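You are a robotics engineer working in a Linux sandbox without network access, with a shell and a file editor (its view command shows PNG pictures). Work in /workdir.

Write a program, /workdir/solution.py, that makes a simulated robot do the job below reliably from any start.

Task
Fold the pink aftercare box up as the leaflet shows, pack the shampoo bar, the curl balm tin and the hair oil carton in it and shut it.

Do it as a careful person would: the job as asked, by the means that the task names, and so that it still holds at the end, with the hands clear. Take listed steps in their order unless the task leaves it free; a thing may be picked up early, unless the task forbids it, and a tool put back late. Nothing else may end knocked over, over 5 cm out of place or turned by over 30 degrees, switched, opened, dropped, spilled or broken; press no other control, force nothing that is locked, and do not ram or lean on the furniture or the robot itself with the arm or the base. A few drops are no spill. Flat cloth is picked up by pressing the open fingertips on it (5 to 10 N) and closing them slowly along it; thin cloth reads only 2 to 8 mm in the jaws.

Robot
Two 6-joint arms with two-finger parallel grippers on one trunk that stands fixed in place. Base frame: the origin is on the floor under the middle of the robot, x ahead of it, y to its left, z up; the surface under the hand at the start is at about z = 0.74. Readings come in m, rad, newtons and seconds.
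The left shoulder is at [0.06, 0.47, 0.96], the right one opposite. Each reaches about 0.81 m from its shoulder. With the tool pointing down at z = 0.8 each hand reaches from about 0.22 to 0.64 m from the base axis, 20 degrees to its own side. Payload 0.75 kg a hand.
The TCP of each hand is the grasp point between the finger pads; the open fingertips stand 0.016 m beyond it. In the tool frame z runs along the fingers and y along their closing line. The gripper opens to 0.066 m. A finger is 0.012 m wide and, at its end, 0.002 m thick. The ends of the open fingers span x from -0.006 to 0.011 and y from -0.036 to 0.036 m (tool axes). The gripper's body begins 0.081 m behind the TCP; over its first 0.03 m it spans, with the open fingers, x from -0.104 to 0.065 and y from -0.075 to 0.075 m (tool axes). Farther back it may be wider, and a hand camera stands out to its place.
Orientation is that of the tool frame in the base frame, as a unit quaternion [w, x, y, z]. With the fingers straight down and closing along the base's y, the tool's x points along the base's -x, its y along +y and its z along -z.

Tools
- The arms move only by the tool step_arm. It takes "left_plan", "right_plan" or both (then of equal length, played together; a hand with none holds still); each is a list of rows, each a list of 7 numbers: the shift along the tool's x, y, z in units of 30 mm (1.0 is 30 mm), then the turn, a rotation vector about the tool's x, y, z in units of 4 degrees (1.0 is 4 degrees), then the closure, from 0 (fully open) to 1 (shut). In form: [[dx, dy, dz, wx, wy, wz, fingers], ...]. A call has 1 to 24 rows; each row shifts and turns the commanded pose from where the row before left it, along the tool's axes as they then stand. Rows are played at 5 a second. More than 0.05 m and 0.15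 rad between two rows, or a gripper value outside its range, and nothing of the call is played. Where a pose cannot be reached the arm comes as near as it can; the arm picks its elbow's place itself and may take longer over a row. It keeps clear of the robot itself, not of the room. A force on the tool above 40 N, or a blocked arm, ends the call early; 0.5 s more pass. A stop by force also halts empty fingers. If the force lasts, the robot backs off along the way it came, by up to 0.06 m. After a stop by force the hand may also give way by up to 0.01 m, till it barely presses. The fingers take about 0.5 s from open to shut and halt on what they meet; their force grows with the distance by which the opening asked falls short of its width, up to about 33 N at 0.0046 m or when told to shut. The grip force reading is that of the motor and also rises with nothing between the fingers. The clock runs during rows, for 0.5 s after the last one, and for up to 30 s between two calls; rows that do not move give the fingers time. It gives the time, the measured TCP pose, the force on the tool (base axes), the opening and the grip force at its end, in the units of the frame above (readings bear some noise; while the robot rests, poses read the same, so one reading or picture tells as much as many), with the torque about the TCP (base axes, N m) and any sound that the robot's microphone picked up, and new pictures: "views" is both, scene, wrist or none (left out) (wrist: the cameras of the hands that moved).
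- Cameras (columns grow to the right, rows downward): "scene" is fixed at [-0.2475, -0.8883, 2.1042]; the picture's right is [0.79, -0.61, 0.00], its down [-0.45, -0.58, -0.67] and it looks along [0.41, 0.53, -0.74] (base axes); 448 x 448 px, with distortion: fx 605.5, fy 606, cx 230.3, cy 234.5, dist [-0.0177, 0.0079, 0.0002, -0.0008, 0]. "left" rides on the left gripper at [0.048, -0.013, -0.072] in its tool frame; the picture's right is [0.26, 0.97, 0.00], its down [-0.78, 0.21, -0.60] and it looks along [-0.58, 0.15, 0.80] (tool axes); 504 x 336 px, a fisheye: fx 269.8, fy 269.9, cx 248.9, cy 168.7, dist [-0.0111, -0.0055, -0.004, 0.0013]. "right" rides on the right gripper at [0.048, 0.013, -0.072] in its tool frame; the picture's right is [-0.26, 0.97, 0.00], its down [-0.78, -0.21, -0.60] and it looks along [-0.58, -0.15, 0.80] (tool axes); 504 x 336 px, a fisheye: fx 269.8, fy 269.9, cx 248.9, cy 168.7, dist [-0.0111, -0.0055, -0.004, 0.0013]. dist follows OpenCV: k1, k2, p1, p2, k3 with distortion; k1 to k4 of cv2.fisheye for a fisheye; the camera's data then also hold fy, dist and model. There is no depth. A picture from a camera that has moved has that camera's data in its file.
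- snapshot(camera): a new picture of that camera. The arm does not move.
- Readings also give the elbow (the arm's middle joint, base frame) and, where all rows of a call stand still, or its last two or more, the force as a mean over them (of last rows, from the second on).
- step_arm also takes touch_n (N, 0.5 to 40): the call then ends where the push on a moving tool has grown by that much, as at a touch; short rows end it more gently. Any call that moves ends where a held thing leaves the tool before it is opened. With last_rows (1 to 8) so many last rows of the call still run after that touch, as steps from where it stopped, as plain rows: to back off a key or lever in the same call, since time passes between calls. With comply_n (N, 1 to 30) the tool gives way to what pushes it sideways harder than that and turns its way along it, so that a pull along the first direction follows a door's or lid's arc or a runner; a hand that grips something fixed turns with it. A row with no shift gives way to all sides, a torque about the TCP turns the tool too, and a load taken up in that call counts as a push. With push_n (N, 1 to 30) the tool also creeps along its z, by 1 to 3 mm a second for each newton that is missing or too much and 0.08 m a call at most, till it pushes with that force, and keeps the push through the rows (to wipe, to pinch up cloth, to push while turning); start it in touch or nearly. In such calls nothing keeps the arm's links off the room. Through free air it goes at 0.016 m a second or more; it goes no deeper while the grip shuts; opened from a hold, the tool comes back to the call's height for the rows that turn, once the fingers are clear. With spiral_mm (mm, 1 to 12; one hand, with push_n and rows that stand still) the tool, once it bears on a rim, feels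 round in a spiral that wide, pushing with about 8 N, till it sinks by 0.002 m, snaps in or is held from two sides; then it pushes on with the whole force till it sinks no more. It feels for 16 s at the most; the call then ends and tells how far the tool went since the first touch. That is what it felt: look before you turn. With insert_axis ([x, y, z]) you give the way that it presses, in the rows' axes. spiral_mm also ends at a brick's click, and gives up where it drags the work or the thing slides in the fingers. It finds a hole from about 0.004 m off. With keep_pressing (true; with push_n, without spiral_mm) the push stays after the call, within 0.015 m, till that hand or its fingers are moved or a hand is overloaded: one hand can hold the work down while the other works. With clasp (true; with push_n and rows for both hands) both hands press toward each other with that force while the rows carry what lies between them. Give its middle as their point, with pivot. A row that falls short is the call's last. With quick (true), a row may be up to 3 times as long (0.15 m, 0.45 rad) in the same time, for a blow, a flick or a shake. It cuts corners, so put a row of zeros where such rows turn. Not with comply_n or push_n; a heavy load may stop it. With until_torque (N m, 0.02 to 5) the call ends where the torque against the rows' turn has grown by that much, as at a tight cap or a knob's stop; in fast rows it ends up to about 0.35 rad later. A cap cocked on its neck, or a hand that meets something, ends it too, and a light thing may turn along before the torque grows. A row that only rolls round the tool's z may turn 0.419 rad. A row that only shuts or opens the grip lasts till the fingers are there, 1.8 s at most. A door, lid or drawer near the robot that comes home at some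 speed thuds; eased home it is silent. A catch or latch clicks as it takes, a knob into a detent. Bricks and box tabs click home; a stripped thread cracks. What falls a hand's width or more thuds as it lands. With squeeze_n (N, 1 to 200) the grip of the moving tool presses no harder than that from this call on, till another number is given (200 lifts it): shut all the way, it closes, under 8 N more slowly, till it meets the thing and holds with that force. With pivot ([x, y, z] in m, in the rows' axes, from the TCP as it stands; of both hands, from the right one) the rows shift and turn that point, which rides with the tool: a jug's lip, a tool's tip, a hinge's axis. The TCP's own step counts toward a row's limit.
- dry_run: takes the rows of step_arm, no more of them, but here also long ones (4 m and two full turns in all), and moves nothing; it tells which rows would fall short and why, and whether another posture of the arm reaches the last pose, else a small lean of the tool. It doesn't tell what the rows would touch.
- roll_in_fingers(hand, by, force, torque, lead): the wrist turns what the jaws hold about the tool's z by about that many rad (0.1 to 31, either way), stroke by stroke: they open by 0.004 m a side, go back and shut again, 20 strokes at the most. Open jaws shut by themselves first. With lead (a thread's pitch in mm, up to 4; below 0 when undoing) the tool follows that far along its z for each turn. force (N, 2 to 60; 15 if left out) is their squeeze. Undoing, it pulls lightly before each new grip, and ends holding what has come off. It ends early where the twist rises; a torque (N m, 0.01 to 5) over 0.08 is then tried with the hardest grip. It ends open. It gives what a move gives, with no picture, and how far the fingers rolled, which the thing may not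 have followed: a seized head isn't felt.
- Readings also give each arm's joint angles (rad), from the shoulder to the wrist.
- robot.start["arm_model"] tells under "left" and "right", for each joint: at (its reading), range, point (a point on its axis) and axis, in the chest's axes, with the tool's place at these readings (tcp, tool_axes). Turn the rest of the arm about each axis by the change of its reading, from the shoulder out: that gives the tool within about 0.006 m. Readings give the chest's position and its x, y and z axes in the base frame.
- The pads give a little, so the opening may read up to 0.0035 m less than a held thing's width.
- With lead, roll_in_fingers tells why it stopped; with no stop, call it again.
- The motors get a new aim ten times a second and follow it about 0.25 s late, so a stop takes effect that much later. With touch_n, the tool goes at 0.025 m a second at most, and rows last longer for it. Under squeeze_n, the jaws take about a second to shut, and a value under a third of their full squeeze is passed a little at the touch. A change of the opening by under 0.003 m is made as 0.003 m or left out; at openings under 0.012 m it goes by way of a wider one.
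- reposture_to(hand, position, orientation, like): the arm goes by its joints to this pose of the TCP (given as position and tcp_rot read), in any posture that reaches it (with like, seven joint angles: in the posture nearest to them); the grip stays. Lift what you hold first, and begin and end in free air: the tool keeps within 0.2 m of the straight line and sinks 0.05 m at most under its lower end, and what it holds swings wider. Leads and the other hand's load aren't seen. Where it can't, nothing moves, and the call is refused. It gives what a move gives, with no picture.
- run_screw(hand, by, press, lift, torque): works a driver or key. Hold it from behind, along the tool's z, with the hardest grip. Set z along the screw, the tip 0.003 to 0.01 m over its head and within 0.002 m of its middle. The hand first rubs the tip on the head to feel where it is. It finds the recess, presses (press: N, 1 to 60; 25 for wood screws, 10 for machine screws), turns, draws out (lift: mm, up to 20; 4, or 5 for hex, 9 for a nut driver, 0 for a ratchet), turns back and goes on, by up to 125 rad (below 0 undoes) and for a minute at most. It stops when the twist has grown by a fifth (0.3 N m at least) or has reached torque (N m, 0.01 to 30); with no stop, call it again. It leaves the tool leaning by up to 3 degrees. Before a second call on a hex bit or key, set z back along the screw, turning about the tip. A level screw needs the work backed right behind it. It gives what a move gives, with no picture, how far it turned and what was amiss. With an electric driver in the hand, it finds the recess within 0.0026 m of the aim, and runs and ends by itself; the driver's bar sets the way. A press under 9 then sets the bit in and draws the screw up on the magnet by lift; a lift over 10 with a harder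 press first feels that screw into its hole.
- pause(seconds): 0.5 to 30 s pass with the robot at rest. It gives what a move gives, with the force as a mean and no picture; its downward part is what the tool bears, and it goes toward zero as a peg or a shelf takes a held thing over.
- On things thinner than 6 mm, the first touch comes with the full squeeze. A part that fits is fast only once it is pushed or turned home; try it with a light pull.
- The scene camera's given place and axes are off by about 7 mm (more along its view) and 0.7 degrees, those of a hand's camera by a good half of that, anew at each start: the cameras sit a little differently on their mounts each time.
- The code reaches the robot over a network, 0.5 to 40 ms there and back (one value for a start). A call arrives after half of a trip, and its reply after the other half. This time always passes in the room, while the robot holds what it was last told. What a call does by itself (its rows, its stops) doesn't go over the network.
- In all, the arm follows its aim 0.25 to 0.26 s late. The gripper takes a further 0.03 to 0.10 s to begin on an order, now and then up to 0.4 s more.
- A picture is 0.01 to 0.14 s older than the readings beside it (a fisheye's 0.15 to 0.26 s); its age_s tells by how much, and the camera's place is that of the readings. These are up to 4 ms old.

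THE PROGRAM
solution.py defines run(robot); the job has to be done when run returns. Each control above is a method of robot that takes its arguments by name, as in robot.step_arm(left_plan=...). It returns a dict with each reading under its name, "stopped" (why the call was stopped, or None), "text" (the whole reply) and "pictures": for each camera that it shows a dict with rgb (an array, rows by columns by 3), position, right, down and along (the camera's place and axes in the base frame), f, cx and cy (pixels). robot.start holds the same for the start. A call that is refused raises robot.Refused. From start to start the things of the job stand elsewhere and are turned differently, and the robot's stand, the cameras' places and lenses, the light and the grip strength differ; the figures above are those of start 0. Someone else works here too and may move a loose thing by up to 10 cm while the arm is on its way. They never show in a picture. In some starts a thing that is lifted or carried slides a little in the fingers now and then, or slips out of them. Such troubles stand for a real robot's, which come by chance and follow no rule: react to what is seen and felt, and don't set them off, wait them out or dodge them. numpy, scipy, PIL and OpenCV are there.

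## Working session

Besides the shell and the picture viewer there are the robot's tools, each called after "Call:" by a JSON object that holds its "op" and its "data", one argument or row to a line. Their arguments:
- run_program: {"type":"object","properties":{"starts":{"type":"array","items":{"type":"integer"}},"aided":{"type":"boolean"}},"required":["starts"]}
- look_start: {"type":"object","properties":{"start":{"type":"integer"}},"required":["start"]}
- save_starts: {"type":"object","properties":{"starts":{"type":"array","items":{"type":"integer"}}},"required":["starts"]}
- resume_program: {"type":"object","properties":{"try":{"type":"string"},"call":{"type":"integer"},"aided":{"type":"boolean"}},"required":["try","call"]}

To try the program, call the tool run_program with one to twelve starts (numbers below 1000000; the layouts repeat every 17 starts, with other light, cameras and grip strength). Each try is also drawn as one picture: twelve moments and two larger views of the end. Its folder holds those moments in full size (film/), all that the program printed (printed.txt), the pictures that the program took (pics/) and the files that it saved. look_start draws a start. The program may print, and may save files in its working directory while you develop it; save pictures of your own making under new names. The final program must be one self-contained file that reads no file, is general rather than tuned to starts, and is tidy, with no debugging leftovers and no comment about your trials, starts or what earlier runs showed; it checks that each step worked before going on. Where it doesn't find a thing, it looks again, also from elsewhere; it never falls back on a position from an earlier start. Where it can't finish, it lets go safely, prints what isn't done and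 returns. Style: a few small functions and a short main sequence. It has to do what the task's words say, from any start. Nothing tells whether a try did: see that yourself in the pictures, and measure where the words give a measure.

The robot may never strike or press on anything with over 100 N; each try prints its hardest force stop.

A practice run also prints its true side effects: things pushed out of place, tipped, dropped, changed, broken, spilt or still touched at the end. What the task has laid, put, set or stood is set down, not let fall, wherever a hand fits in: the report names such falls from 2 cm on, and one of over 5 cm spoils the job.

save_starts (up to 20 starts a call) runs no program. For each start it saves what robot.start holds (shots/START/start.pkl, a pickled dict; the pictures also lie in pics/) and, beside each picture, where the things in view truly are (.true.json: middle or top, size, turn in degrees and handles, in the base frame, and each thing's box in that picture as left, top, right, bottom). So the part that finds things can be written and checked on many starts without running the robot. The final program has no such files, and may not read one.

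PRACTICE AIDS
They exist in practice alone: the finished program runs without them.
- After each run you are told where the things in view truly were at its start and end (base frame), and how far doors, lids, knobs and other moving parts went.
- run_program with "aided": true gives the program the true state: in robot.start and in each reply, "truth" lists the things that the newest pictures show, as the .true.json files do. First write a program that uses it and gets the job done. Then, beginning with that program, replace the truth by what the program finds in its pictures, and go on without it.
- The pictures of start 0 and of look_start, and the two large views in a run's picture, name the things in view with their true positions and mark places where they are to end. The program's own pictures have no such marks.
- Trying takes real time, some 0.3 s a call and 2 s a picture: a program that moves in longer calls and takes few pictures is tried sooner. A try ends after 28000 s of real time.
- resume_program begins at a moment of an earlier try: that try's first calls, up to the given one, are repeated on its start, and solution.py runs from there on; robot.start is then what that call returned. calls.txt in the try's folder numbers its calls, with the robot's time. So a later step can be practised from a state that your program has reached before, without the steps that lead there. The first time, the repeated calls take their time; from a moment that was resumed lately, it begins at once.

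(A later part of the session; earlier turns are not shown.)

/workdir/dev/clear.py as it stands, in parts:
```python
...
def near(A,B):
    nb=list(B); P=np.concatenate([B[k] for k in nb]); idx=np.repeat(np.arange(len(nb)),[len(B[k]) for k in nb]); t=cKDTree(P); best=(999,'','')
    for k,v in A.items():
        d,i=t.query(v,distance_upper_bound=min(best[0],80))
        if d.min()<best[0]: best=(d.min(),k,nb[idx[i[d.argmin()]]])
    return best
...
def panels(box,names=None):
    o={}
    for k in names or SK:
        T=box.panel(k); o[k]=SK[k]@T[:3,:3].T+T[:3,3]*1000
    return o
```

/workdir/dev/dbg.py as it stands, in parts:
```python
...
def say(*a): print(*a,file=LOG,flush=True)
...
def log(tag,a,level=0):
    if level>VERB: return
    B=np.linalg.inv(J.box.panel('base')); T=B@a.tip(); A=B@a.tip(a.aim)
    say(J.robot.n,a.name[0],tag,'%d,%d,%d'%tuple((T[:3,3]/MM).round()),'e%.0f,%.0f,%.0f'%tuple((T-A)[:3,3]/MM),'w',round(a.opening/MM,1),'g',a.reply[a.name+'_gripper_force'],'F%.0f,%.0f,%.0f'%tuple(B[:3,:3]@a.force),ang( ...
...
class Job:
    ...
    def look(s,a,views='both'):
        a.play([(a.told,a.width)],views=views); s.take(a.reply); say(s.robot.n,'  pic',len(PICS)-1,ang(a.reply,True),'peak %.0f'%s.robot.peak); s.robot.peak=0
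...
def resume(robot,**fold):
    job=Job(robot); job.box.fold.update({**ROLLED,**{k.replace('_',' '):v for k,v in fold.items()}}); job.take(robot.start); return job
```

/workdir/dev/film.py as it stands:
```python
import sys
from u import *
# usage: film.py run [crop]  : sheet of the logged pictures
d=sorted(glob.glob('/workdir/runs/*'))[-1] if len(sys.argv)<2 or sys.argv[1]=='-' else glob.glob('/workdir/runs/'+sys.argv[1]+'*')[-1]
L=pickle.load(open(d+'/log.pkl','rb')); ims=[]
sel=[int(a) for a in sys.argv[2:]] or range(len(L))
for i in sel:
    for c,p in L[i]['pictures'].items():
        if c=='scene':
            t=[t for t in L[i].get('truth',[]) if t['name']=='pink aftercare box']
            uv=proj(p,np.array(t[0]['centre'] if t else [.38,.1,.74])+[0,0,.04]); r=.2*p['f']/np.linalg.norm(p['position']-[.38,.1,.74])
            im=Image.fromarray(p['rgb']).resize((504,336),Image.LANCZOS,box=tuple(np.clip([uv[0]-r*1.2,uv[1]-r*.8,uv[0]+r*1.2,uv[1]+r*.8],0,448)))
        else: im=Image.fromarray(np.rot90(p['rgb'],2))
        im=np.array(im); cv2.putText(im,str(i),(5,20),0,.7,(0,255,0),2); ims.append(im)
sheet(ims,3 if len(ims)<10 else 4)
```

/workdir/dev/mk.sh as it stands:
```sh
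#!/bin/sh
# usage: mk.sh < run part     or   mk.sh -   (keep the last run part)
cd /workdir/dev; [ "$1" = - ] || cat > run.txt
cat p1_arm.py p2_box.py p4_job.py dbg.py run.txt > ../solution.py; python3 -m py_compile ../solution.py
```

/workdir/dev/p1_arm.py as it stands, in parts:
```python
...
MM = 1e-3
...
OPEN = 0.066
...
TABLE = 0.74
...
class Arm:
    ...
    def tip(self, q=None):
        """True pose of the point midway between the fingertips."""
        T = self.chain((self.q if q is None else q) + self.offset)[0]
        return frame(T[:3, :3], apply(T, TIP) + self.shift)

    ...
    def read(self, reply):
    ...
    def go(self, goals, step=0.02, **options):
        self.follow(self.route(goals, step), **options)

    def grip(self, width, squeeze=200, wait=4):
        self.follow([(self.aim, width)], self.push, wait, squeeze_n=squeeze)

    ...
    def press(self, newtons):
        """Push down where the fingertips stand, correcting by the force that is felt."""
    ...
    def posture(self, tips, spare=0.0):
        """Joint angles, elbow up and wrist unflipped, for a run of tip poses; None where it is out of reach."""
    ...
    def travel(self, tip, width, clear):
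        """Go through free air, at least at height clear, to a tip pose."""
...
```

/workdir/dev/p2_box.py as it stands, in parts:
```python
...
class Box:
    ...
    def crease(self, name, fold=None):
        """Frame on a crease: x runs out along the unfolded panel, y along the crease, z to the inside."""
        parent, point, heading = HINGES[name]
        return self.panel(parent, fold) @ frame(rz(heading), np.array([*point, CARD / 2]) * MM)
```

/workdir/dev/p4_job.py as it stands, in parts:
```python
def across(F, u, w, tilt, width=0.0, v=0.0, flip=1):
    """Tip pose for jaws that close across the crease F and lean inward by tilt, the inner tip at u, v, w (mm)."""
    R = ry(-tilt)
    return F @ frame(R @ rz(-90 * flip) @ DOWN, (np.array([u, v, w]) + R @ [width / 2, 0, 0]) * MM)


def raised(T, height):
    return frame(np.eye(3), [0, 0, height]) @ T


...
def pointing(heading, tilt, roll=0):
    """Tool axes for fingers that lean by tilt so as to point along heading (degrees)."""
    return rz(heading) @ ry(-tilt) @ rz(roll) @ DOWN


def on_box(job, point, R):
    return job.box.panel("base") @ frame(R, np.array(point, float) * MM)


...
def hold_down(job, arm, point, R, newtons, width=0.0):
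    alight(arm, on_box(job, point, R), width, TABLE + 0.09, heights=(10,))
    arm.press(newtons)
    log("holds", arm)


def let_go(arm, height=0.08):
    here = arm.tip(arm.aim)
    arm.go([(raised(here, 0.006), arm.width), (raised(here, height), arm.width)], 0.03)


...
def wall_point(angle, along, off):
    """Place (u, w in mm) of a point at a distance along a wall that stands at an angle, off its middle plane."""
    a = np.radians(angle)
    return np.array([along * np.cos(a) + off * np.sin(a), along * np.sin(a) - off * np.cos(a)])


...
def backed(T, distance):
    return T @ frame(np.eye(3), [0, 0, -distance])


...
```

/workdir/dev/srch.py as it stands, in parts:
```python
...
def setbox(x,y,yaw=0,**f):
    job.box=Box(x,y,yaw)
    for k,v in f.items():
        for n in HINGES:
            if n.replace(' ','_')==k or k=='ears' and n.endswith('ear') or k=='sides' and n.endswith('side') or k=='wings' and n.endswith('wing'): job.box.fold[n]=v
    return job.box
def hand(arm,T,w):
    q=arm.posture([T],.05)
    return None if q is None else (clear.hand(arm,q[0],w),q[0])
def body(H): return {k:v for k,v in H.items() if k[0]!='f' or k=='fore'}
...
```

```bash
cd /workdir/dev; cat >> p4_job.py <<'E'


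SHUT = (  # back wall, lid, distance of the fingertip from the lid's crease
    (30, 0, 123), (50, 0, 123), (70, 0, 121), (90, 0, 118), (90, 15, 114), (90, 30, 110), (90, 45, 107),
    (89, 58, 105), (87, 68, 105), (86, 74, 105), (86, 79, 105), (87, 84, 105), (90, 90, 105))


def shut(job):
    """Brace the front wall and swing the lid over with one finger."""
    arm, F = job.left, job.box.crease("back wall")

    def goal(wall, bend, along):
        point = wall_point(wall, 49.2, 0) + wall_point(wall + bend, along, 1.5)
        return across(F, point[0] - 49, point[1] + 44.2, -42, 66, 0, 1), OPEN

    hold_down(job, job.right, (0, -75, 53), pointing(90, 36, BR), 9)
    arm.travel(backed(goal(*SHUT[0])[0], 0.08), OPEN, TABLE + 0.16)
    for pose in SHUT:
        arm.go([goal(*pose)], 0.02 if pose[1] < 55 else 0.006)
        log("shut %d %d %d" % pose, arm)
        if pose[1] in (45, 74, 84, 90):
            job.look(arm)
    arm.press(10)
    log("pressed", arm)
    job.look(arm)
    say("PRESSED", job.robot.n)
    let_go(arm, 0.1)
    job.look(arm)
E
./mk.sh <<'E'
N0=673
BR=90
def run(robot):
    job=resume(robot,lid_flap=96,right_back_ear=92,left_back_ear=92,back_wall=36,lid=2,right_lid_wing=92,left_lid_wing=90)
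    job.right.width=.03; job.right.grip(.03); let_go(job.right); job.look(job.right)
    shut(job)
E
python3 fake.py 7 '((.377,.072,-1),{})'; sed -i 's/^BR=90/BR=-90/' run.txt; ./mk.sh -; python3 fake.py 7 '((.377,.072,-1),{})'
```

```text
call 679 {'hands': (31, 'f-', 'rail')}
call 680 {'hands': (31, 'f-', 'rail')}
call 692 {'hands': (23, 'f-', 'rail')}
call 693 {'hands': (23, 'f-', 'rail')}
call 694 {'hands': (17, 'f-', 'rail')}
call 695 {'hands': (16, 'f-', 'rail')}
call 696 {'hands': (16, 'f-', 'rail')}
call 697 {'hands': (16, 'f-', 'rail')}
call 698 {'hands': (17, 'f-', 'rail')}
call 699 {'hands': (13, 'f-', 'f-')}
call 700 {'hands': (13, 'f-', 'f-')}
call 701 {'hands': (5, 'f-', 'f-')}
call 702 {'hands': (5, 'f-', 'f-')}
call 703 {'hands': (5, 'f-', 'f-')}
call 704 {'hands': (5, 'f-', 'f-')}
call 705 {'hands': (1, 'f-', 'rail')}
call 706 {'hands': (9, 'f-', 'rail')}
ok 706 calls 42 s
call 679 {'hands': (32, 'f-', 'rail')}
call 680 {'hands': (32, 'f-', 'rail')}
call 692 {'hands': (23, 'f-', 'rail')}
call 693 {'hands': (23, 'f-', 'rail')}
call 694 {'hands': (17, 'f-', 'rail')}
call 695 {'hands': (16, 'f-', 'rail')}
call 696 {'hands': (16, 'f-', 'rail')}
call 697 {'hands': (16, 'f-', 'rail')}
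call 698 {'hands': (17, 'f-', 'rail')}
call 699 {'hands': (13, 'f-', 'f+')}
call 700 {'hands': (13, 'f-', 'f+')}
call 701 {'hands': (5, 'f-', 'f+')}
call 702 {'hands': (5, 'f-', 'f+')}
call 703 {'hands': (5, 'f-', 'f+')}
call 704 {'hands': (5, 'f-', 'f+')}
call 705 {'hands': (1, 'f-', 'rail')}
call 706 {'hands': (9, 'f-', 'rail')}
ok 706 calls 42 s
```

```bash
cd /workdir/dev; python3 - <<'E'
s=open('p4_job.py').read()
a=s.index('SHUT = (')
s=s[:a]+'''SHUT = (  # back wall, lid, distance of the fingertip from the lid's crease, jaw opening
    (30, 0, 123, 66), (50, 0, 123, 66), (70, 0, 121, 66), (90, 0, 116, 66), (90, 15, 110, 66), (90, 30, 105, 66),
    (90, 45, 100, 60), (89, 58, 100, 40), (87, 68, 100, 24), (86, 74, 100, 24), (86, 79, 100, 24), (87, 84, 100, 24),
    (90, 90, 100, 24))


def shut(job):
    """Brace the front wall and swing the lid over with one finger."""
    arm, F = job.left, job.box.crease("back wall")

    def goal(wall, bend, along, width):
        point = wall_point(wall, 49.2, 0) + wall_point(wall + bend, along, 1.5)
        return across(F, point[0] - 0.743 * width, point[1] + 0.669 * width, -42, width, 0, 1), width * MM

    hold_down(job, job.right, (0, -75, 53), pointing(90, 38, BR), 9)
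    arm.travel(backed(goal(*SHUT[0])[0], 0.08), OPEN, TABLE + 0.16)
    for pose in SHUT:
        arm.go([goal(*pose)], 0.02 if pose[1] < 55 else 0.006)
        log("shut %d %d %d %d" % pose, arm)
        if pose[1] in (45, 74, 84, 90):
            job.look(arm)
    arm.press(10)
    log("pressed", arm)
    job.look(arm)
    say("PRESSED", job.robot.n)
    for height in (10, 20, 40):
        arm.go([(raised(goal(*SHUT[-1])[0], height * MM), arm.width)], 0.01)
        log("up", arm)
    arm.go([(backed(arm.tip(arm.aim), 0.08), arm.width)], 0.03)
    job.look(arm)
'''
open('p4_job.py','w').write(s)
E
sed -i 's/^BR=-90/BR=90/' run.txt; ./mk.sh -; python3 fake.py 7 '((.377,.072,-1),{})'
```

```text
Traceback (most recent call last):
  File "/workdir/dev/fake.py", line 69, in <module>
    G['run'](r); print('ok',r.n,'calls',round(r.t),'s')
    ~~~~~~~~^^^
  File "/workdir/solution.py", line 768, in run
    shut(job)
    ~~~~^^^^^
  File "/workdir/solution.py", line 690, in shut
    hold_down(job, job.right, (0, -75, 53), pointing(90, 38, BR), 9)
    ~~~~~~~~~^^^^^^^^^^^^^^^^^^^^^^^^^^^^^^^^^^^^^^^^^^^^^^^^^^^^^^^
  File "/workdir/solution.py", line 436, in hold_down
    alight(arm, on_box(job, point, R), width, TABLE + 0.09, heights=(10,))
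    ~~~~~~^^^^^^^^^^^^^^^^^^^^^^^^^^^^^^^^^^^^^^^^^^^^^^^^^^^^^^^^^^^^^^^^
  File "/workdir/solution.py", line 301, in alight
    arm.go([(raised(tip, height * MM), width)], 0.015)
    ~~~~~~^^^^^^^^^^^^^^^^^^^^^^^^^^^^^^^^^^^^^^^^^^^^
  File "/workdir/solution.py", line 190, in go
    self.follow(self.route(goals, step), **options)
                ~~~~~~~~~~^^^^^^^^^^^^^
  File "/workdir/solution.py", line 178, in route
    raise Mishap("the %s hand does not reach" % self.name)
<run_path>.Mishap: the right hand does not reach
```

```bash
cd /workdir/dev; python3 - <<'E'
exec(open('srch.py').read())
for bx,by in((.377,.072),(.377,.11)):
  b=setbox(bx,by,0)
  for h in (80,90,100,110):
    for t in (30,36,42):
      o=[]
      for r in (90,-90,0,180):
        T=on_box(job,(0,-75,53),pointing(h,t,r))
        q=RA.posture([raised(T,.06),T]); o.append(None if q is None else np.round(q[1][2:],2).tolist())
      print(by,h,t,o)
E
```

```text
0.072 80 30 [[1.58, 0.53, 0.51, -2.49], [1.56, 0.53, 0.52, 0.64], [1.55, 0.51, 0.52, -0.91], [1.58, 0.54, 0.5, 2.2]]
0.072 80 36 [[1.66, 0.84, 0.41, -2.81], [1.64, 0.83, 0.43, 0.33], [1.64, 0.81, 0.42, -1.21], [1.67, 0.85, 0.41, 1.88]]
0.072 80 42 [None, [1.72, 1.23, 0.39, -0.08], [1.72, 1.22, 0.38, -1.63], [1.74, 1.27, 0.38, 1.45]]
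0.072 90 30 [[1.52, 0.6, 0.62, -2.73], [1.5, 0.6, 0.63, 0.41], [1.5, 0.59, 0.63, -1.14], [1.52, 0.61, 0.62, 1.97]]
0.072 90 36 [[1.6, 0.86, 0.55, -2.99], [1.57, 0.84, 0.57, 0.16], [1.58, 0.84, 0.57, -1.39], [1.6, 0.86, 0.56, 1.71]]
0.072 90 42 [None, [1.64, 1.13, 0.55, -0.13], [1.64, 1.12, 0.54, -1.69], [1.66, 1.15, 0.54, 1.42]]
0.072 100 30 [[1.45, 0.63, 0.74, -2.91], [1.42, 0.62, 0.76, 0.24], [1.42, 0.62, 0.76, -1.32], [1.44, 0.63, 0.75, 1.79]]
0.072 100 36 [None, [1.48, 0.82, 0.72, 0.04], [1.49, 0.82, 0.72, -1.52], [1.51, 0.83, 0.71, 1.59]]
0.072 100 42 [None, [1.54, 1.03, 0.71, -0.17], [1.54, 1.03, 0.71, -1.74], [1.56, 1.05, 0.7, 1.37]]
0.072 110 30 [None, [1.32, 0.62, 0.9, 0.09], [1.33, 0.61, 0.89, -1.47], [1.35, 0.62, 0.88, 1.65]]
0.072 110 36 [None, [1.37, 0.78, 0.87, -0.06], [1.38, 0.78, 0.87, -1.63], [1.4, 0.79, 0.86, 1.49]]
0.072 110 42 [None, [1.41, 0.94, 0.88, -0.22], [1.42, 0.94, 0.87, -1.79], [1.43, 0.95, 0.87, 1.33]]
0.11 80 30 [[1.41, 0.43, 0.56, -2.35], [1.4, 0.44, 0.57, 0.78], [1.39, 0.42, 0.58, -0.77], [1.42, 0.44, 0.56, 2.34]]
0.11 80 36 [[1.51, 0.69, 0.44, -2.61], [1.49, 0.69, 0.45, 0.53], [1.49, 0.67, 0.45, -1.02], [1.51, 0.71, 0.44, 2.08]]
0.11 80 42 [[1.59, 1.08, 0.37, -3.0], [1.57, 1.06, 0.38, 0.15], [1.57, 1.05, 0.38, -1.4], [1.59, 1.1, 0.37, 1.68]]
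0.11 90 30 [[1.36, 0.52, 0.66, -2.6], [1.33, 0.52, 0.68, 0.54], [1.33, 0.51, 0.68, -1.02], [1.36, 0.53, 0.67, 2.1]]
0.11 90 36 [[1.45, 0.76, 0.58, -2.83], [1.42, 0.75, 0.59, 0.32], [1.42, 0.74, 0.59, -1.24], [1.44, 0.76, 0.58, 1.87]]
0.11 90 42 [None, [1.49, 1.02, 0.55, 0.04], [1.5, 1.02, 0.54, -1.52], [1.52, 1.05, 0.54, 1.58]]
0.11 100 30 [[1.28, 0.57, 0.79, -2.79], [1.24, 0.56, 0.81, 0.35], [1.25, 0.56, 0.81, -1.21], [1.27, 0.57, 0.79, 1.91]]
0.11 100 36 [[1.36, 0.76, 0.73, -2.98], [1.32, 0.75, 0.75, 0.17], [1.33, 0.75, 0.74, -1.39], [1.35, 0.76, 0.73, 1.72]]
0.11 100 42 [None, [1.39, 0.96, 0.72, -0.04], [1.39, 0.96, 0.71, -1.6], [1.41, 0.98, 0.71, 1.51]]
0.11 110 30 [[1.18, 0.58, 0.92, -2.95], [1.13, 0.57, 0.95, 0.2], [1.15, 0.57, 0.94, -1.36], [1.17, 0.58, 0.93, 1.76]]
0.11 110 36 [None, [1.2, 0.73, 0.91, 0.05], [1.21, 0.73, 0.9, -1.51], [1.23, 0.74, 0.89, 1.61]]
0.11 110 42 [None, [1.25, 0.89, 0.89, -0.1], [1.26, 0.89, 0.88, -1.67], [1.28, 0.91, 0.88, 1.45]]
```

```bash
cd /workdir/dev; sed -i 's/^BR=90/BR=-90/' run.txt; ./mk.sh -; python3 fake.py 7 '((.377,.072,-1),{})'
```

```text
call 701 {'hands': (34, 'f-', 'f+')}
call 702 {'hands': (34, 'f-', 'f+')}
call 703 {'hands': (34, 'f-', 'f+')}
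call 704 {'hands': (34, 'f-', 'f+')}
ok 709 calls 44 s
```

Call:
{"op": "resume_program", "data": {
  "try": "050_start7",
  "call": 673,
  "aided": true
}}

```text
start 7: the program crashed; ended at 1065 s after 30 calls; force stops 1, the hardest at 40 N; side effects: care roll is still touched; care lid is still touched; picture: runs/051_start7/film.png
truly, at the start (base frame, m): pink aftercare box middle [0.379, 0.065, 0.741], turned 5.0 degrees; shampoo bar middle [0.49, -0.268, 0.754], turned 107.0 degrees; pink aftercare box inside top [0.379, 0.067, 0.743], turned 5.0 degrees; curl balm tin middle [0.414, -0.286, 0.754], turned 95.0 degrees; hair oil carton middle [0.343, -0.302, 0.754], turned 100.0 degrees; pink aftercare box left side middle [0.273, 0.056, 0.741], turned to -0.0 degrees (shut 90.0, open 0.0); pink aftercare box back wall middle [0.37, 0.166, 0.741], turned to -0.0 degrees (shut 90.0, open 0.0); pink aftercare box left back ear middle [0.265, 0.156, 0.741], turned to 0.0 degrees (shut 90.0, open 0.0); pink aftercare box front wall middle [0.388, -0.036, 0.741], turned to -0.0 degrees (shut 90.0, open 0.0); pink aftercare box right side middle [0.485, 0.075, 0.741], turned to -0.0 degrees (shut 90.0, open 0.0); pink aftercare box left front ear middle [0.283, -0.046, 0.741], turned to -0.0 degrees (shut 90.0, open 0.0); pink aftercare box wall top middle [0.391, -0.064, 0.741], turned to -0.0 degrees (shut 90.0, open 0.0); pink aftercare box right back ear middle [0.476, 0.175, 0.741], turned to 0.0 degrees (shut 90.0, open 0.0); goods tray middle [0.417, -0.285, 0.745], turned 103.0 degrees; pink aftercare box inner wall middle [0.393, -0.091, 0.741], turned to 0.0 degrees (shut 90.0, open 0.0); pink aftercare box right front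 ear middle [0.494, -0.028, 0.741], turned to -0.0 degrees (shut 90.0, open 0.0)
truly, at the end (base frame, m): pink aftercare box middle [0.388, 0.065, 0.741], turned -3.0 degrees; shampoo bar middle [0.49, -0.268, 0.754], turned 107.0 degrees; curl balm tin middle [0.414, -0.286, 0.754], turned 95.0 degrees; hair oil carton middle [0.343, -0.302, 0.754], turned 100.0 degrees; pink aftercare box wall top middle [0.385, -0.008, 0.79], turned to 89.5 degrees (shut 90.0, open 0.0); pink aftercare box lid flap middle [0.385, 0.0, 0.81], turned to 99.0 degrees (shut 90.0, open 0.0); pink aftercare box lid middle [0.389, 0.071, 0.81], turned to 72.5 degrees (shut 90.0, open 0.0); pink aftercare box front wall middle [0.385, -0.012, 0.766], turned to 90.5 degrees (shut 90.0, open 0.0); pink aftercare box inner wall middle [0.385, -0.005, 0.766], turned to 90.8 degrees (shut 90.0, open 0.0); pink aftercare box left front ear middle [0.332, -0.006, 0.766], turned to 90.0 degrees (shut 90.0, open 0.0); pink aftercare box right lid wing middle [0.464, 0.059, 0.793], turned to 92.0 degrees (shut 90.0, open 0.0); pink aftercare box left lid wing middle [0.311, 0.067, 0.793], turned to 89.5 degrees (shut 90.0, open 0.0); pink aftercare box right side middle [0.47, 0.061, 0.766], turned to 89.2 degrees (shut 90.0, open 0.0); pink aftercare box left side middle [0.306, 0.069, 0.766], turned to 89.2 degrees (shut 90.0, open 0.0); pink aftercare box back wall middle [0.392, 0.141, 0.766], turned to 91.3 degrees (shut 90.0, open 0.0); pink aftercare box left back ear middle [0.335, 0.131, 0.766], turned to 110.3 degrees (shut 90.0, open 0.0)
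truly, parts that move: pink aftercare box left side turns from 90 (shut) to 0 (open) degrees: -0 at the start, -0 to 89.2 on the way, 89.2 at the end; pink aftercare box back wall turns from 90 (shut) to 0 (open) degrees: -0 at the start, -0 to 91.4 on the way, 91.3 at the end; pink aftercare box left back ear turns from 90 (shut) to 0 (open) degrees: 0 at the start, 0 to 110.3 on the way, 110.3 at the end; pink aftercare box front wall turns from 90 (shut) to 0 (open) degrees: -0 at the start, -0 to 90.6 on the way, 90.5 at the end; pink aftercare box right side turns from 90 (shut) to 0 (open) degrees: -0 at the start, -0 to 89.2 on the way, 89.2 at the end; pink aftercare box left front ear turns from 90 (shut) to 0 (open) degrees: -0 at the start, -0 to 90 on the way, 90 at the end; pink aftercare box wall top turns from 90 (shut) to 0 (open) degrees: -0 at the start, -0 to 89.5 on the way, 89.5 at the end; pink aftercare box right back ear turns from 90 (shut) to 0 (open) degrees: 0 at the start, 0 to 91.8 on the way, 91.8 at the end
Traceback (most recent call last):
  File "solution.py", line 768, in run
    shut(job)
    ~~~~^^^^^
  File "solution.py", line 697, in shut
    arm.press(10)
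    ~~~~~~~~~^^^^
  File "solution.py", line 203, in press
    self.follow([(self.aim, self.width)], push, wait=3)
    ~~~~~~~~~~~^^^^^^^^^^^^^^^^^^^^^^^^^^^^^^^^^^^^^^^^
  File "solution.py", line 187, in follow
    self.play(orders + orders[-1:] * wait, **options)
    ~~~~~~~~~^^^^^^^^^^^^^^^^^^^^^^^^^^^^^^^^^^^^^^^^
  File "solution.py", line 163, in play
    raise Mishap(stop)
<run_path>.Mishap: stopped in row 2 (left hand): the force on the tool passed its limit at 40 N (the readings are from after the stop); the commanded pose is now the measured one
```

```bash
cd /workdir/dev; ./lg; python3 film.py
```

```text
677   pic 0 (377 72 0 y-1 t0) rsi:89 lsi:89 rfe:90 lfe:90 fw:90 wt:77 iw:102 li:2 rlw:92 llw:90 lf:96 peak 9
682 r holds 1,-77,51 e1,-2,-2 w 0.0 g 22.8 F-2,-2,11 (377 72 0 y-1 t0)
685 l shut 30 0 123 66 -1,204,109 e-1,2,1 w 65.0 g 0.1 F1,-0,1 (377 72 0 y-1 t0)
686 l shut 50 0 123 66 0,165,154 e-0,1,-1 w 65.0 g 0.3 F-0,0,-4 (377 72 0 y-1 t0)
687 l shut 70 0 121 66 1,114,182 e1,2,-1 w 65.0 g 0.1 F1,1,-3 (377 72 1 y-1 t0) li:5
688 l shut 90 0 116 66 0,54,190 e0,0,1 w 65.0 g 0.1 F-4,3,1 (377 72 1 y-1 t0) li:7
689 l shut 90 15 110 66 2,27,180 e2,2,1 w 65.1 g 0.9 F-4,4,1 (377 72 1 y-1 t0) li:14
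690 l shut 90 30 105 66 4,5,165 e4,4,0 w 65.1 g 0.4 F-4,4,1 (377 72 1 y-1 t0) li:28
691 l shut 90 45 100 60 3,-15,144 e3,1,1 w 60.1 g 0.0 F-4,3,2 (377 72 0 y-1 t0) li:44
692   pic 1 (377 72 0 y-1 t0) rsi:89 lsi:89 rfe:90 fw:90 wt:77 iw:102 bw:91 li:44 rlw:92 llw:90 lf:96 peak 12
693 l shut 89 58 100 40 2,-21,121 e2,-0,2 w 40.0 g 0.1 F-2,2,2 (377 72 0 y-1 t0) li:56
694 l shut 87 68 100 24 1,-22,105 e1,-2,3 w 23.9 g 0.1 F1,-0,4 (377 72 0 y-1 t0) li:63
695 l shut 86 74 100 24 0,-22,96 e0,0,1 w 24.1 g 0.1 F-4,4,3 (377 72 0 y-1 t0) li:68
696   pic 2 (377 72 0 y-1 t0) rsi:89 lsi:89 rfe:90 fw:90 wt:77 iw:102 bw:91 li:68 rlw:92 llw:90 lf:96 peak 12
697 l shut 86 79 100 24 1,-25,89 e1,-0,3 w 24.1 g 0.1 F-4,4,3 (377 72 0 y-1 t0) li:73
698 l shut 87 84 100 24 4,-28,88 e4,0,13 w 23.5 g 0.0 F-10,15,18 (380 70 0 y-2 t0) lf:97
699   pic 3 (381 70 0 y-2 t0) rsi:89 lsi:89 rfe:90 fw:90 wt:77 iw:102 bw:91 li:72 rlw:92 llw:90 lf:97 peak 26
700 l shut 90 90 100 24 8,-31,88 e11,-0,28 w 23.0 g 0.1 F-15,19,29 (388 65 0 y-3 t0) fw:91 wt:81 iw:99 lf:98
701   pic 4 (388 65 0 y-3 t0) rsi:89 lsi:89 rfe:90 fw:90 wt:83 iw:97 bw:91 li:72 rlw:92 llw:90 lf:98 peak 38
703 STOP stopped in row 2 (left hand): the force on the tool passed its limit at 40 N (the readings are from after the stop); the commanded pose is now the measured one
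703 KEY stops so far 1, the hardest at 40 N
```

View /tmp/a.png

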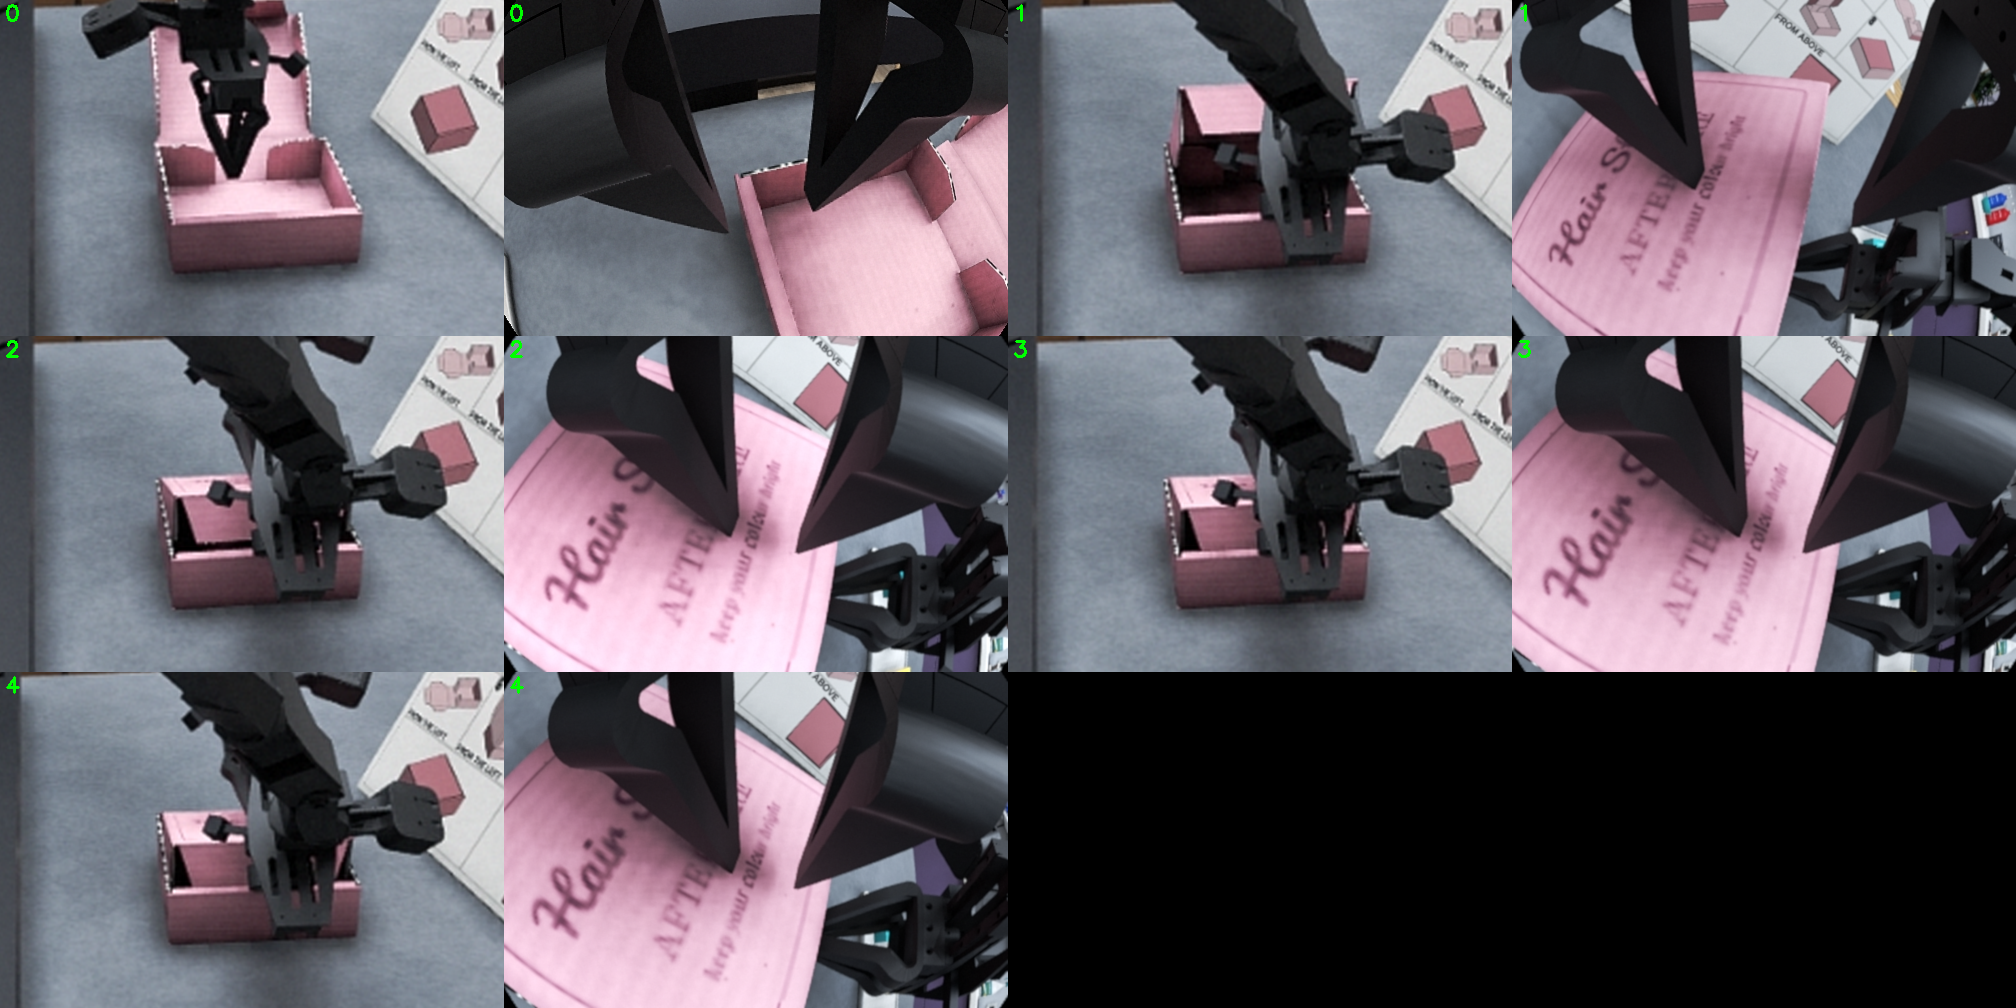

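```bash
cd /workdir/dev
python3 - <<'E'
s=open('p4_job.py').read()
a=s.index('SHUT = (')
s=s[:a]+'''SHUT = (  # back wall, lid, distance of the fingertip from the lid's crease, jaw opening
    (30, 0, 123, 66), (50, 0, 123, 66), (70, 0, 121, 66), (90, 0, 116, 66), (90, 15, 110, 66), (90, 30, 105, 66),
    (90, 45, 100, 60), (90, 58, 98, 40), (90, 66, 96, 24), (90, 72, 96, 24), (90, 76, 96, 24), (90, 80, 96, 24))


def shut(job):
    """Brace the front wall and swing the lid over with one finger."""
    arm, F = job.left, job.box.crease("back wall")

    def goal(wall, bend, along, width):
        point = wall_point(wall, 49.2, 0) + wall_point(wall + bend, along, 1.5)
        return across(F, point[0] - 0.743 * width, point[1] + 0.669 * width, -42, width, 0, 1), width * MM

    hold_down(job, job.right, (0, -67, 54), pointing(90, 38, -90), 7)
    arm.travel(backed(goal(*SHUT[0])[0], 0.08), OPEN, TABLE + 0.16)
    for pose in SHUT:
        arm.go([goal(*pose)], 0.02 if pose[1] < 55 else 0.006)
        log("shut %d %d %d %d" % pose, arm)
        if pose[1] in (66, 80):
            job.look(arm)
    say("ENTERED", job.robot.n)
    job.right.go([(backed(job.right.tip(job.right.aim), d), 0) for d in (0.01, 0.06)], 0.02)
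    log("gone", job.right)
    for bend in (84, 87, 90):
        arm.go([goal(90, bend, 96, 24)], 0.006)
        log("shut %d" % bend, arm)
    arm.press(10)
    log("pressed", arm)
    job.look(arm)
    say("PRESSED", job.robot.n)
    for height in (5, 10, 20, 40):
        arm.go([(raised(goal(90, 90, 96, 24)[0], height * MM), arm.width)], 0.01)
        log("up", arm)
    arm.go([(backed(arm.tip(arm.aim), 0.08), arm.width)], 0.03)
    job.look(arm)
'''
open('p4_job.py','w').write(s)
E
./mk.sh -; python3 fake.py 7 '((.377,.072,-1),{})'
```

```text
call 679 {'hands': (28, 'f-', 'rail')}
call 680 {'hands': (28, 'f-', 'rail')}
call 681 {'hands': (33, 'f-', 'rail')}
call 692 {'hands': (31, 'f-', 'rail')}
call 693 {'hands': (32, 'f-', 'rail')}
ok 711 calls 46 s
```

Call:
{"op": "resume_program", "data": {
  "try": "050_start7",
  "call": 673,
  "aided": true
}}

```text
start 7: the program ran to its end; ended at 1073 s after 38 calls; force stops 0; side effects: care lid is still touched; picture: runs/052_start7/film.png
truly, at the start (base frame, m): pink aftercare box middle [0.379, 0.065, 0.741], turned 5.0 degrees; shampoo bar middle [0.49, -0.268, 0.754], turned 107.0 degrees; pink aftercare box inside top [0.379, 0.067, 0.743], turned 5.0 degrees; curl balm tin middle [0.414, -0.286, 0.754], turned 95.0 degrees; hair oil carton middle [0.343, -0.302, 0.754], turned 100.0 degrees; pink aftercare box left side middle [0.273, 0.056, 0.741], turned to -0.0 degrees (shut 90.0, open 0.0); pink aftercare box back wall middle [0.37, 0.166, 0.741], turned to -0.0 degrees (shut 90.0, open 0.0); pink aftercare box left back ear middle [0.265, 0.156, 0.741], turned to 0.0 degrees (shut 90.0, open 0.0); pink aftercare box front wall middle [0.388, -0.036, 0.741], turned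 to -0.0 degrees (shut 90.0, open 0.0); pink aftercare box right side middle [0.485, 0.075, 0.741], turned to -0.0 degrees (shut 90.0, open 0.0); pink aftercare box left front ear middle [0.283, -0.046, 0.741], turned to -0.0 degrees (shut 90.0, open 0.0); pink aftercare box wall top middle [0.391, -0.064, 0.741], turned to -0.0 degrees (shut 90.0, open 0.0); pink aftercare box right back ear middle [0.476, 0.175, 0.741], turned to 0.0 degrees (shut 90.0, open 0.0); goods tray middle [0.417, -0.285, 0.745], turned 103.0 degrees; pink aftercare box inner wall middle [0.393, -0.091, 0.741], turned to 0.0 degrees (shut 90.0, open 0.0); pink aftercare box right front ear middle [0.494, -0.028, 0.741], turned to -0.0 degrees (shut 90.0, open 0.0)
truly, at the end (base frame, m): pink aftercare box middle [0.374, 0.057, 0.742], turned -1.0 degrees; shampoo bar middle [0.49, -0.268, 0.754], turned 107.0 degrees; pink aftercare box inside top [0.374, 0.059, 0.743], turned -1.0 degrees; curl balm tin middle [0.414, -0.286, 0.754], turned 95.0 degrees; hair oil carton middle [0.343, -0.302, 0.754], turned 100.0 degrees; pink aftercare box lid flap middle [0.374, 0.069, 0.897], turned to 96.2 degrees (shut 90.0, open 0.0); pink aftercare box lid middle [0.376, 0.121, 0.847], turned to 57.6 degrees (shut 90.0, open 0.0); pink aftercare box wall top middle [0.373, -0.016, 0.791], turned to 77.0 degrees (shut 90.0, open 0.0); pink aftercare box front wall middle [0.372, -0.02, 0.766], turned to 89.6 degrees (shut 90.0, open 0.0); pink aftercare box inner wall middle [0.373, -0.013, 0.768], turned to 101.9 degrees (shut 90.0, open 0.0); pink aftercare box right lid wing middle [0.452, 0.101, 0.84], turned to 91.9 degrees (shut 90.0, open 0.0); pink aftercare box left lid wing middle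 [0.298, 0.105, 0.84], turned to 89.5 degrees (shut 90.0, open 0.0); pink aftercare box back wall middle [0.376, 0.145, 0.763], turned to 62.3 degrees (shut 90.0, open 0.0); pink aftercare box right side middle [0.456, 0.055, 0.766], turned to 89.6 degrees (shut 90.0, open 0.0); pink aftercare box right back ear middle [0.43, 0.13, 0.766], turned to 88.8 degrees (shut 90.0, open 0.0); pink aftercare box left back ear middle [0.322, 0.132, 0.766], turned to 89.3 degrees (shut 90.0, open 0.0)
truly, parts that move: pink aftercare box left side turns from 90 (shut) to 0 (open) degrees: -0 at the start, -0 to 89.6 on the way, 89.6 at the end; pink aftercare box back wall turns from 90 (shut) to 0 (open) degrees: -0 at the start, -0 to 90.6 on the way, 62.3 at the end; pink aftercare box left back ear turns from 90 (shut) to 0 (open) degrees: 0 at the start, 0 to 92.7 on the way, 89.3 at the end; pink aftercare box front wall turns from 90 (shut) to 0 (open) degrees: -0 at the start, -0 to 90.3 on the way, 89.6 at the end; pink aftercare box right side turns from 90 (shut) to 0 (open) degrees: -0 at the start, -0 to 89.6 on the way, 89.6 at the end; pink aftercare box left front ear turns from 90 (shut) to 0 (open) degrees: -0 at the start, -0 to 89.8 on the way, 89.6 at the end; pink aftercare box wall top turns from 90 (shut) to 0 (open) degrees: -0 at the start, -0 to 78.3 on the way, 77 at the end; pink aftercare box right back ear turns from 90 (shut) to 0 (open) degrees: 0 at the start, 0 to 88.8 on the way, 88.8 at the end
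```

```bash
cd /workdir/dev; ./lg; python3 film.py
```

```text
677   pic 0 (377 72 0 y-1 t0) rsi:89 lsi:89 rfe:90 lfe:90 fw:90 wt:77 iw:102 li:2 rlw:92 llw:90 lf:96 peak 10
683 r holds 0,-67,51 e0,-0,-3 w 0.0 g 22.8 F2,1,7 (377 72 0 y-1 t0)
686 l shut 30 0 123 66 -1,202,109 e-1,-0,1 w 65.0 g 0.1 F1,0,2 (377 72 0 y-1 t0)
687 l shut 50 0 123 66 0,166,152 e0,2,-2 w 65.0 g 0.3 F0,0,-4 (377 72 0 y-1 t0)
688 l shut 70 0 121 66 0,112,182 e0,0,-1 w 65.1 g 0.2 F0,0,-4 (377 72 1 y-1 t0) li:5
689 l shut 90 0 116 66 1,56,189 e1,3,1 w 65.0 g 0.0 F-3,3,-0 (377 72 1 y-1 t0) li:7
690 l shut 90 15 110 66 1,27,179 e1,2,-0 w 65.1 g 0.3 F-4,4,1 (377 72 1 y-1 t0) li:14
691 l shut 90 30 105 66 2,4,165 e2,3,0 w 65.1 g 0.3 F-4,4,1 (377 72 1 y-1 t0) li:28
692 l shut 90 45 100 60 2,-15,144 e2,1,2 w 60.1 g 0.0 F-4,4,2 (377 72 0 y-1 t0) li:44
693 l shut 90 58 98 40 1,-21,119 e1,-0,2 w 39.8 g 0.0 F-1,1,3 (377 72 0 y-1 t0) li:57
694 l shut 90 66 96 24 1,-21,102 e1,-1,3 w 23.9 g 0.1 F1,0,3 (377 72 0 y-1 t0) li:64
695   pic 1 (377 72 0 y-1 t0) rsi:89 lsi:89 rfe:90 fw:90 wt:77 iw:102 bw:91 li:65 rlw:92 llw:90 lf:96 peak 11
696 l shut 90 72 96 24 1,-23,92 e1,0,2 w 24.1 g 0.7 F-3,4,3 (377 72 0 y-1 t0) li:71 lf:99
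697 l shut 90 76 96 24 2,-25,86 e2,1,2 w 23.9 g 0.1 F-3,1,2 (377 72 0 y-1 t0) li:74 lf:101
698 l shut 90 80 96 24 2,-26,80 e2,1,3 w 23.9 g 0.0 F-2,2,2 (377 72 0 y-1 t0) li:78
699   pic 2 (377 72 0 y-1 t0) rsi:89 lsi:89 rfe:90 fw:90 wt:77 iw:102 bw:91 li:78 rlw:92 llw:90 lf:100 peak 7
ENTERED 699
700 r gone 2,-106,100 e2,-2,-1 w 0.0 g 22.5 F4,4,-3 (375 63 0 y-2 t0) bw:89 lf:97
701 l shut 84 0,-28,72 e0,0,1 w 23.9 g 0.0 F-3,2,3 (375 63 0 y-2 t0) li:84
702 l shut 87 0,-29,67 e0,-1,2 w 23.9 g 0.1 F-4,3,3 (375 63 0 y-2 t0) bw:90 li:86
703 l shut 90 0,-29,62 e0,-1,2 w 23.9 g 0.1 F-3,2,4 (375 63 0 y-2 t0) li:89
704 l pressed 0,-27,56 e-0,1,-4 w 23.0 g 0.1 F1,-1,9 (375 65 0 y-1 t0) li:92
705   pic 3 (375 65 0 y-1 t0) rsi:90 rfe:90 lfe:90 fw:90 wt:77 iw:102 bw:90 li:92 rlw:92 llw:90 lf:96 peak 9
PRESSED 705
706 l up 1,-21,62 e-0,1,-3 w 23.9 g 0.1 F2,-0,-3 (375 65 0 y-1 t0) li:90
707 l up 2,-20,68 e-0,1,-2 w 23.9 g 0.1 F1,-1,-2 (375 65 0 y-1 t0) li:86
708 l up 2,-20,79 e-0,1,-1 w 23.9 g 0.0 F1,-0,-3 (375 64 1 y-1 t0) bw:88 li:81
709 l up 2,-21,99 e0,0,-1 w 23.9 g 0.0 F-0,1,-2 (374 58 1 y-1 t0) bw:85 li:72
711   pic 4 (374 57 1 y-1 t0) rsi:90 rfe:90 rbe:89 fw:90 wt:77 iw:102 bw:62 li:58 rlw:92 llw:90 lf:96 peak 7
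```

View /tmp/a.png

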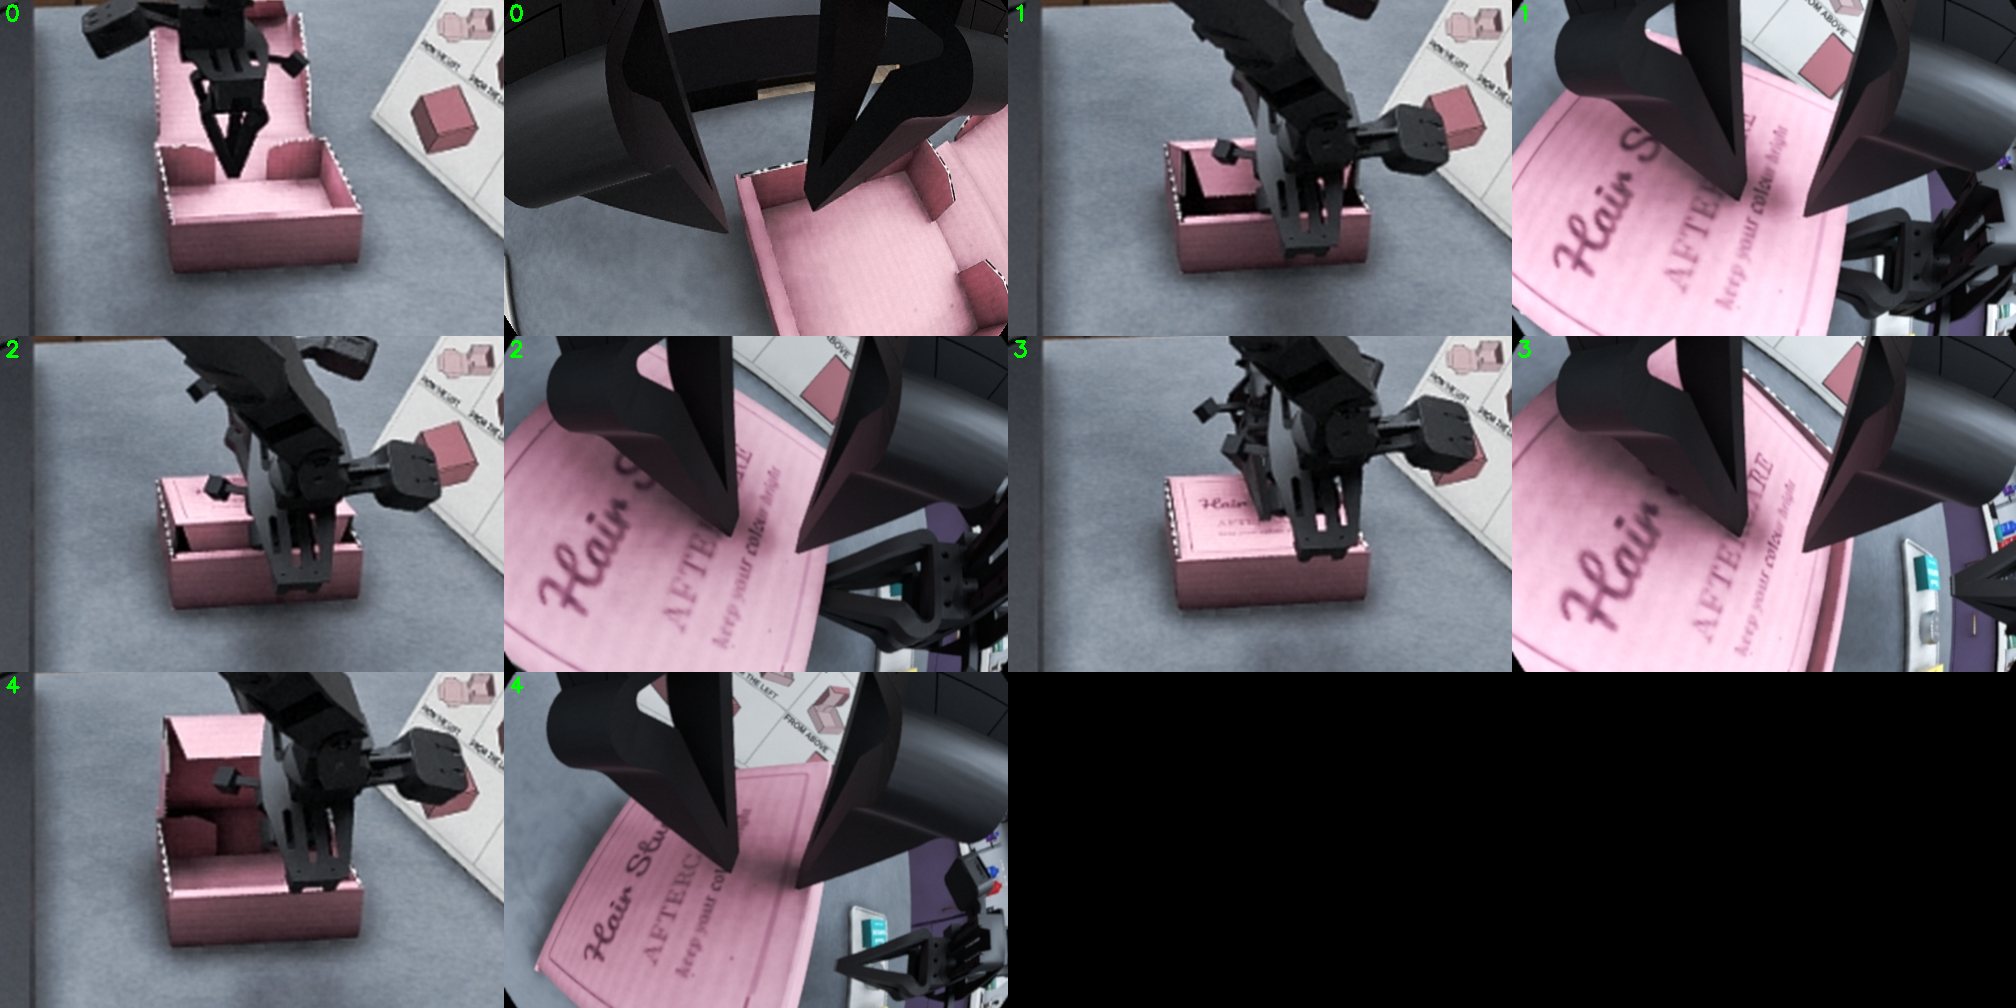

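```bash
cd /workdir/dev
python3 - <<'E'
exec(open('srch.py').read())
for tuck in (72,52):
  for li in (30,40,50,55,60,65):
    b=setbox(.377,.072,0,sides=89,ears=90,front_wall=90,wall_top=80,inner_wall=100,back_wall=90,lid=li,lid_flap=tuck,wings=90)
    H,q=hand(RA,on_box(job,(0,-67,51),pointing(90,38,-90)),0)
    P=clear.panels(b,['lid','lid flap'])
    print(tuck,li,clear.near(body(H),P),clear.near(H,P))
E
```

```text
72 30 (np.float64(32.93832217435755), 'rail', 'lid flap') (np.float64(32.93832217435755), 'rail', 'lid flap')
72 40 (np.float64(30.090589892847586), 'rail', 'lid flap') (np.float64(30.090589892847586), 'rail', 'lid flap')
72 50 (np.float64(32.1200560254784), 'eye', 'lid flap') (np.float64(15.80080749216475), 'f+', 'lid flap')
72 55 (np.float64(34.8669233530564), 'eye', 'lid flap') (np.float64(6.936974084005987), 'f+', 'lid flap')
72 60 (np.float64(41.74782602145508), 'eye', 'lid flap') (np.float64(0.3184057502119021), 'f+', 'lid flap')
72 65 (np.float64(47.48253227991522), 'eye', 'lid flap') (np.float64(0.5514825695735548), 'f+', 'lid flap')
52 30 (np.float64(32.35505950025277), 'rail', 'lid flap') (np.float64(32.35505950025277), 'rail', 'lid flap')
52 40 (np.float64(17.531313027798305), 'rail', 'lid flap') (np.float64(17.531313027798305), 'rail', 'lid flap')
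52 50 (np.float64(24.78773079483154), 'eye', 'lid flap') (np.float64(14.608414916372643), 'f+', 'lid flap')
52 55 (np.float64(21.851566246053792), 'eye', 'lid flap') (np.float64(4.60288622478854), 'f+', 'lid flap')
52 60 (np.float64(28.430125069637793), 'eye', 'lid flap') (np.float64(0.7181460151864844), 'f+', 'lid flap')
52 65 (np.float64(37.03354792549247), 'eye', 'lid flap') (np.float64(0.43033286564982176), 'f+', 'lid flap')
```

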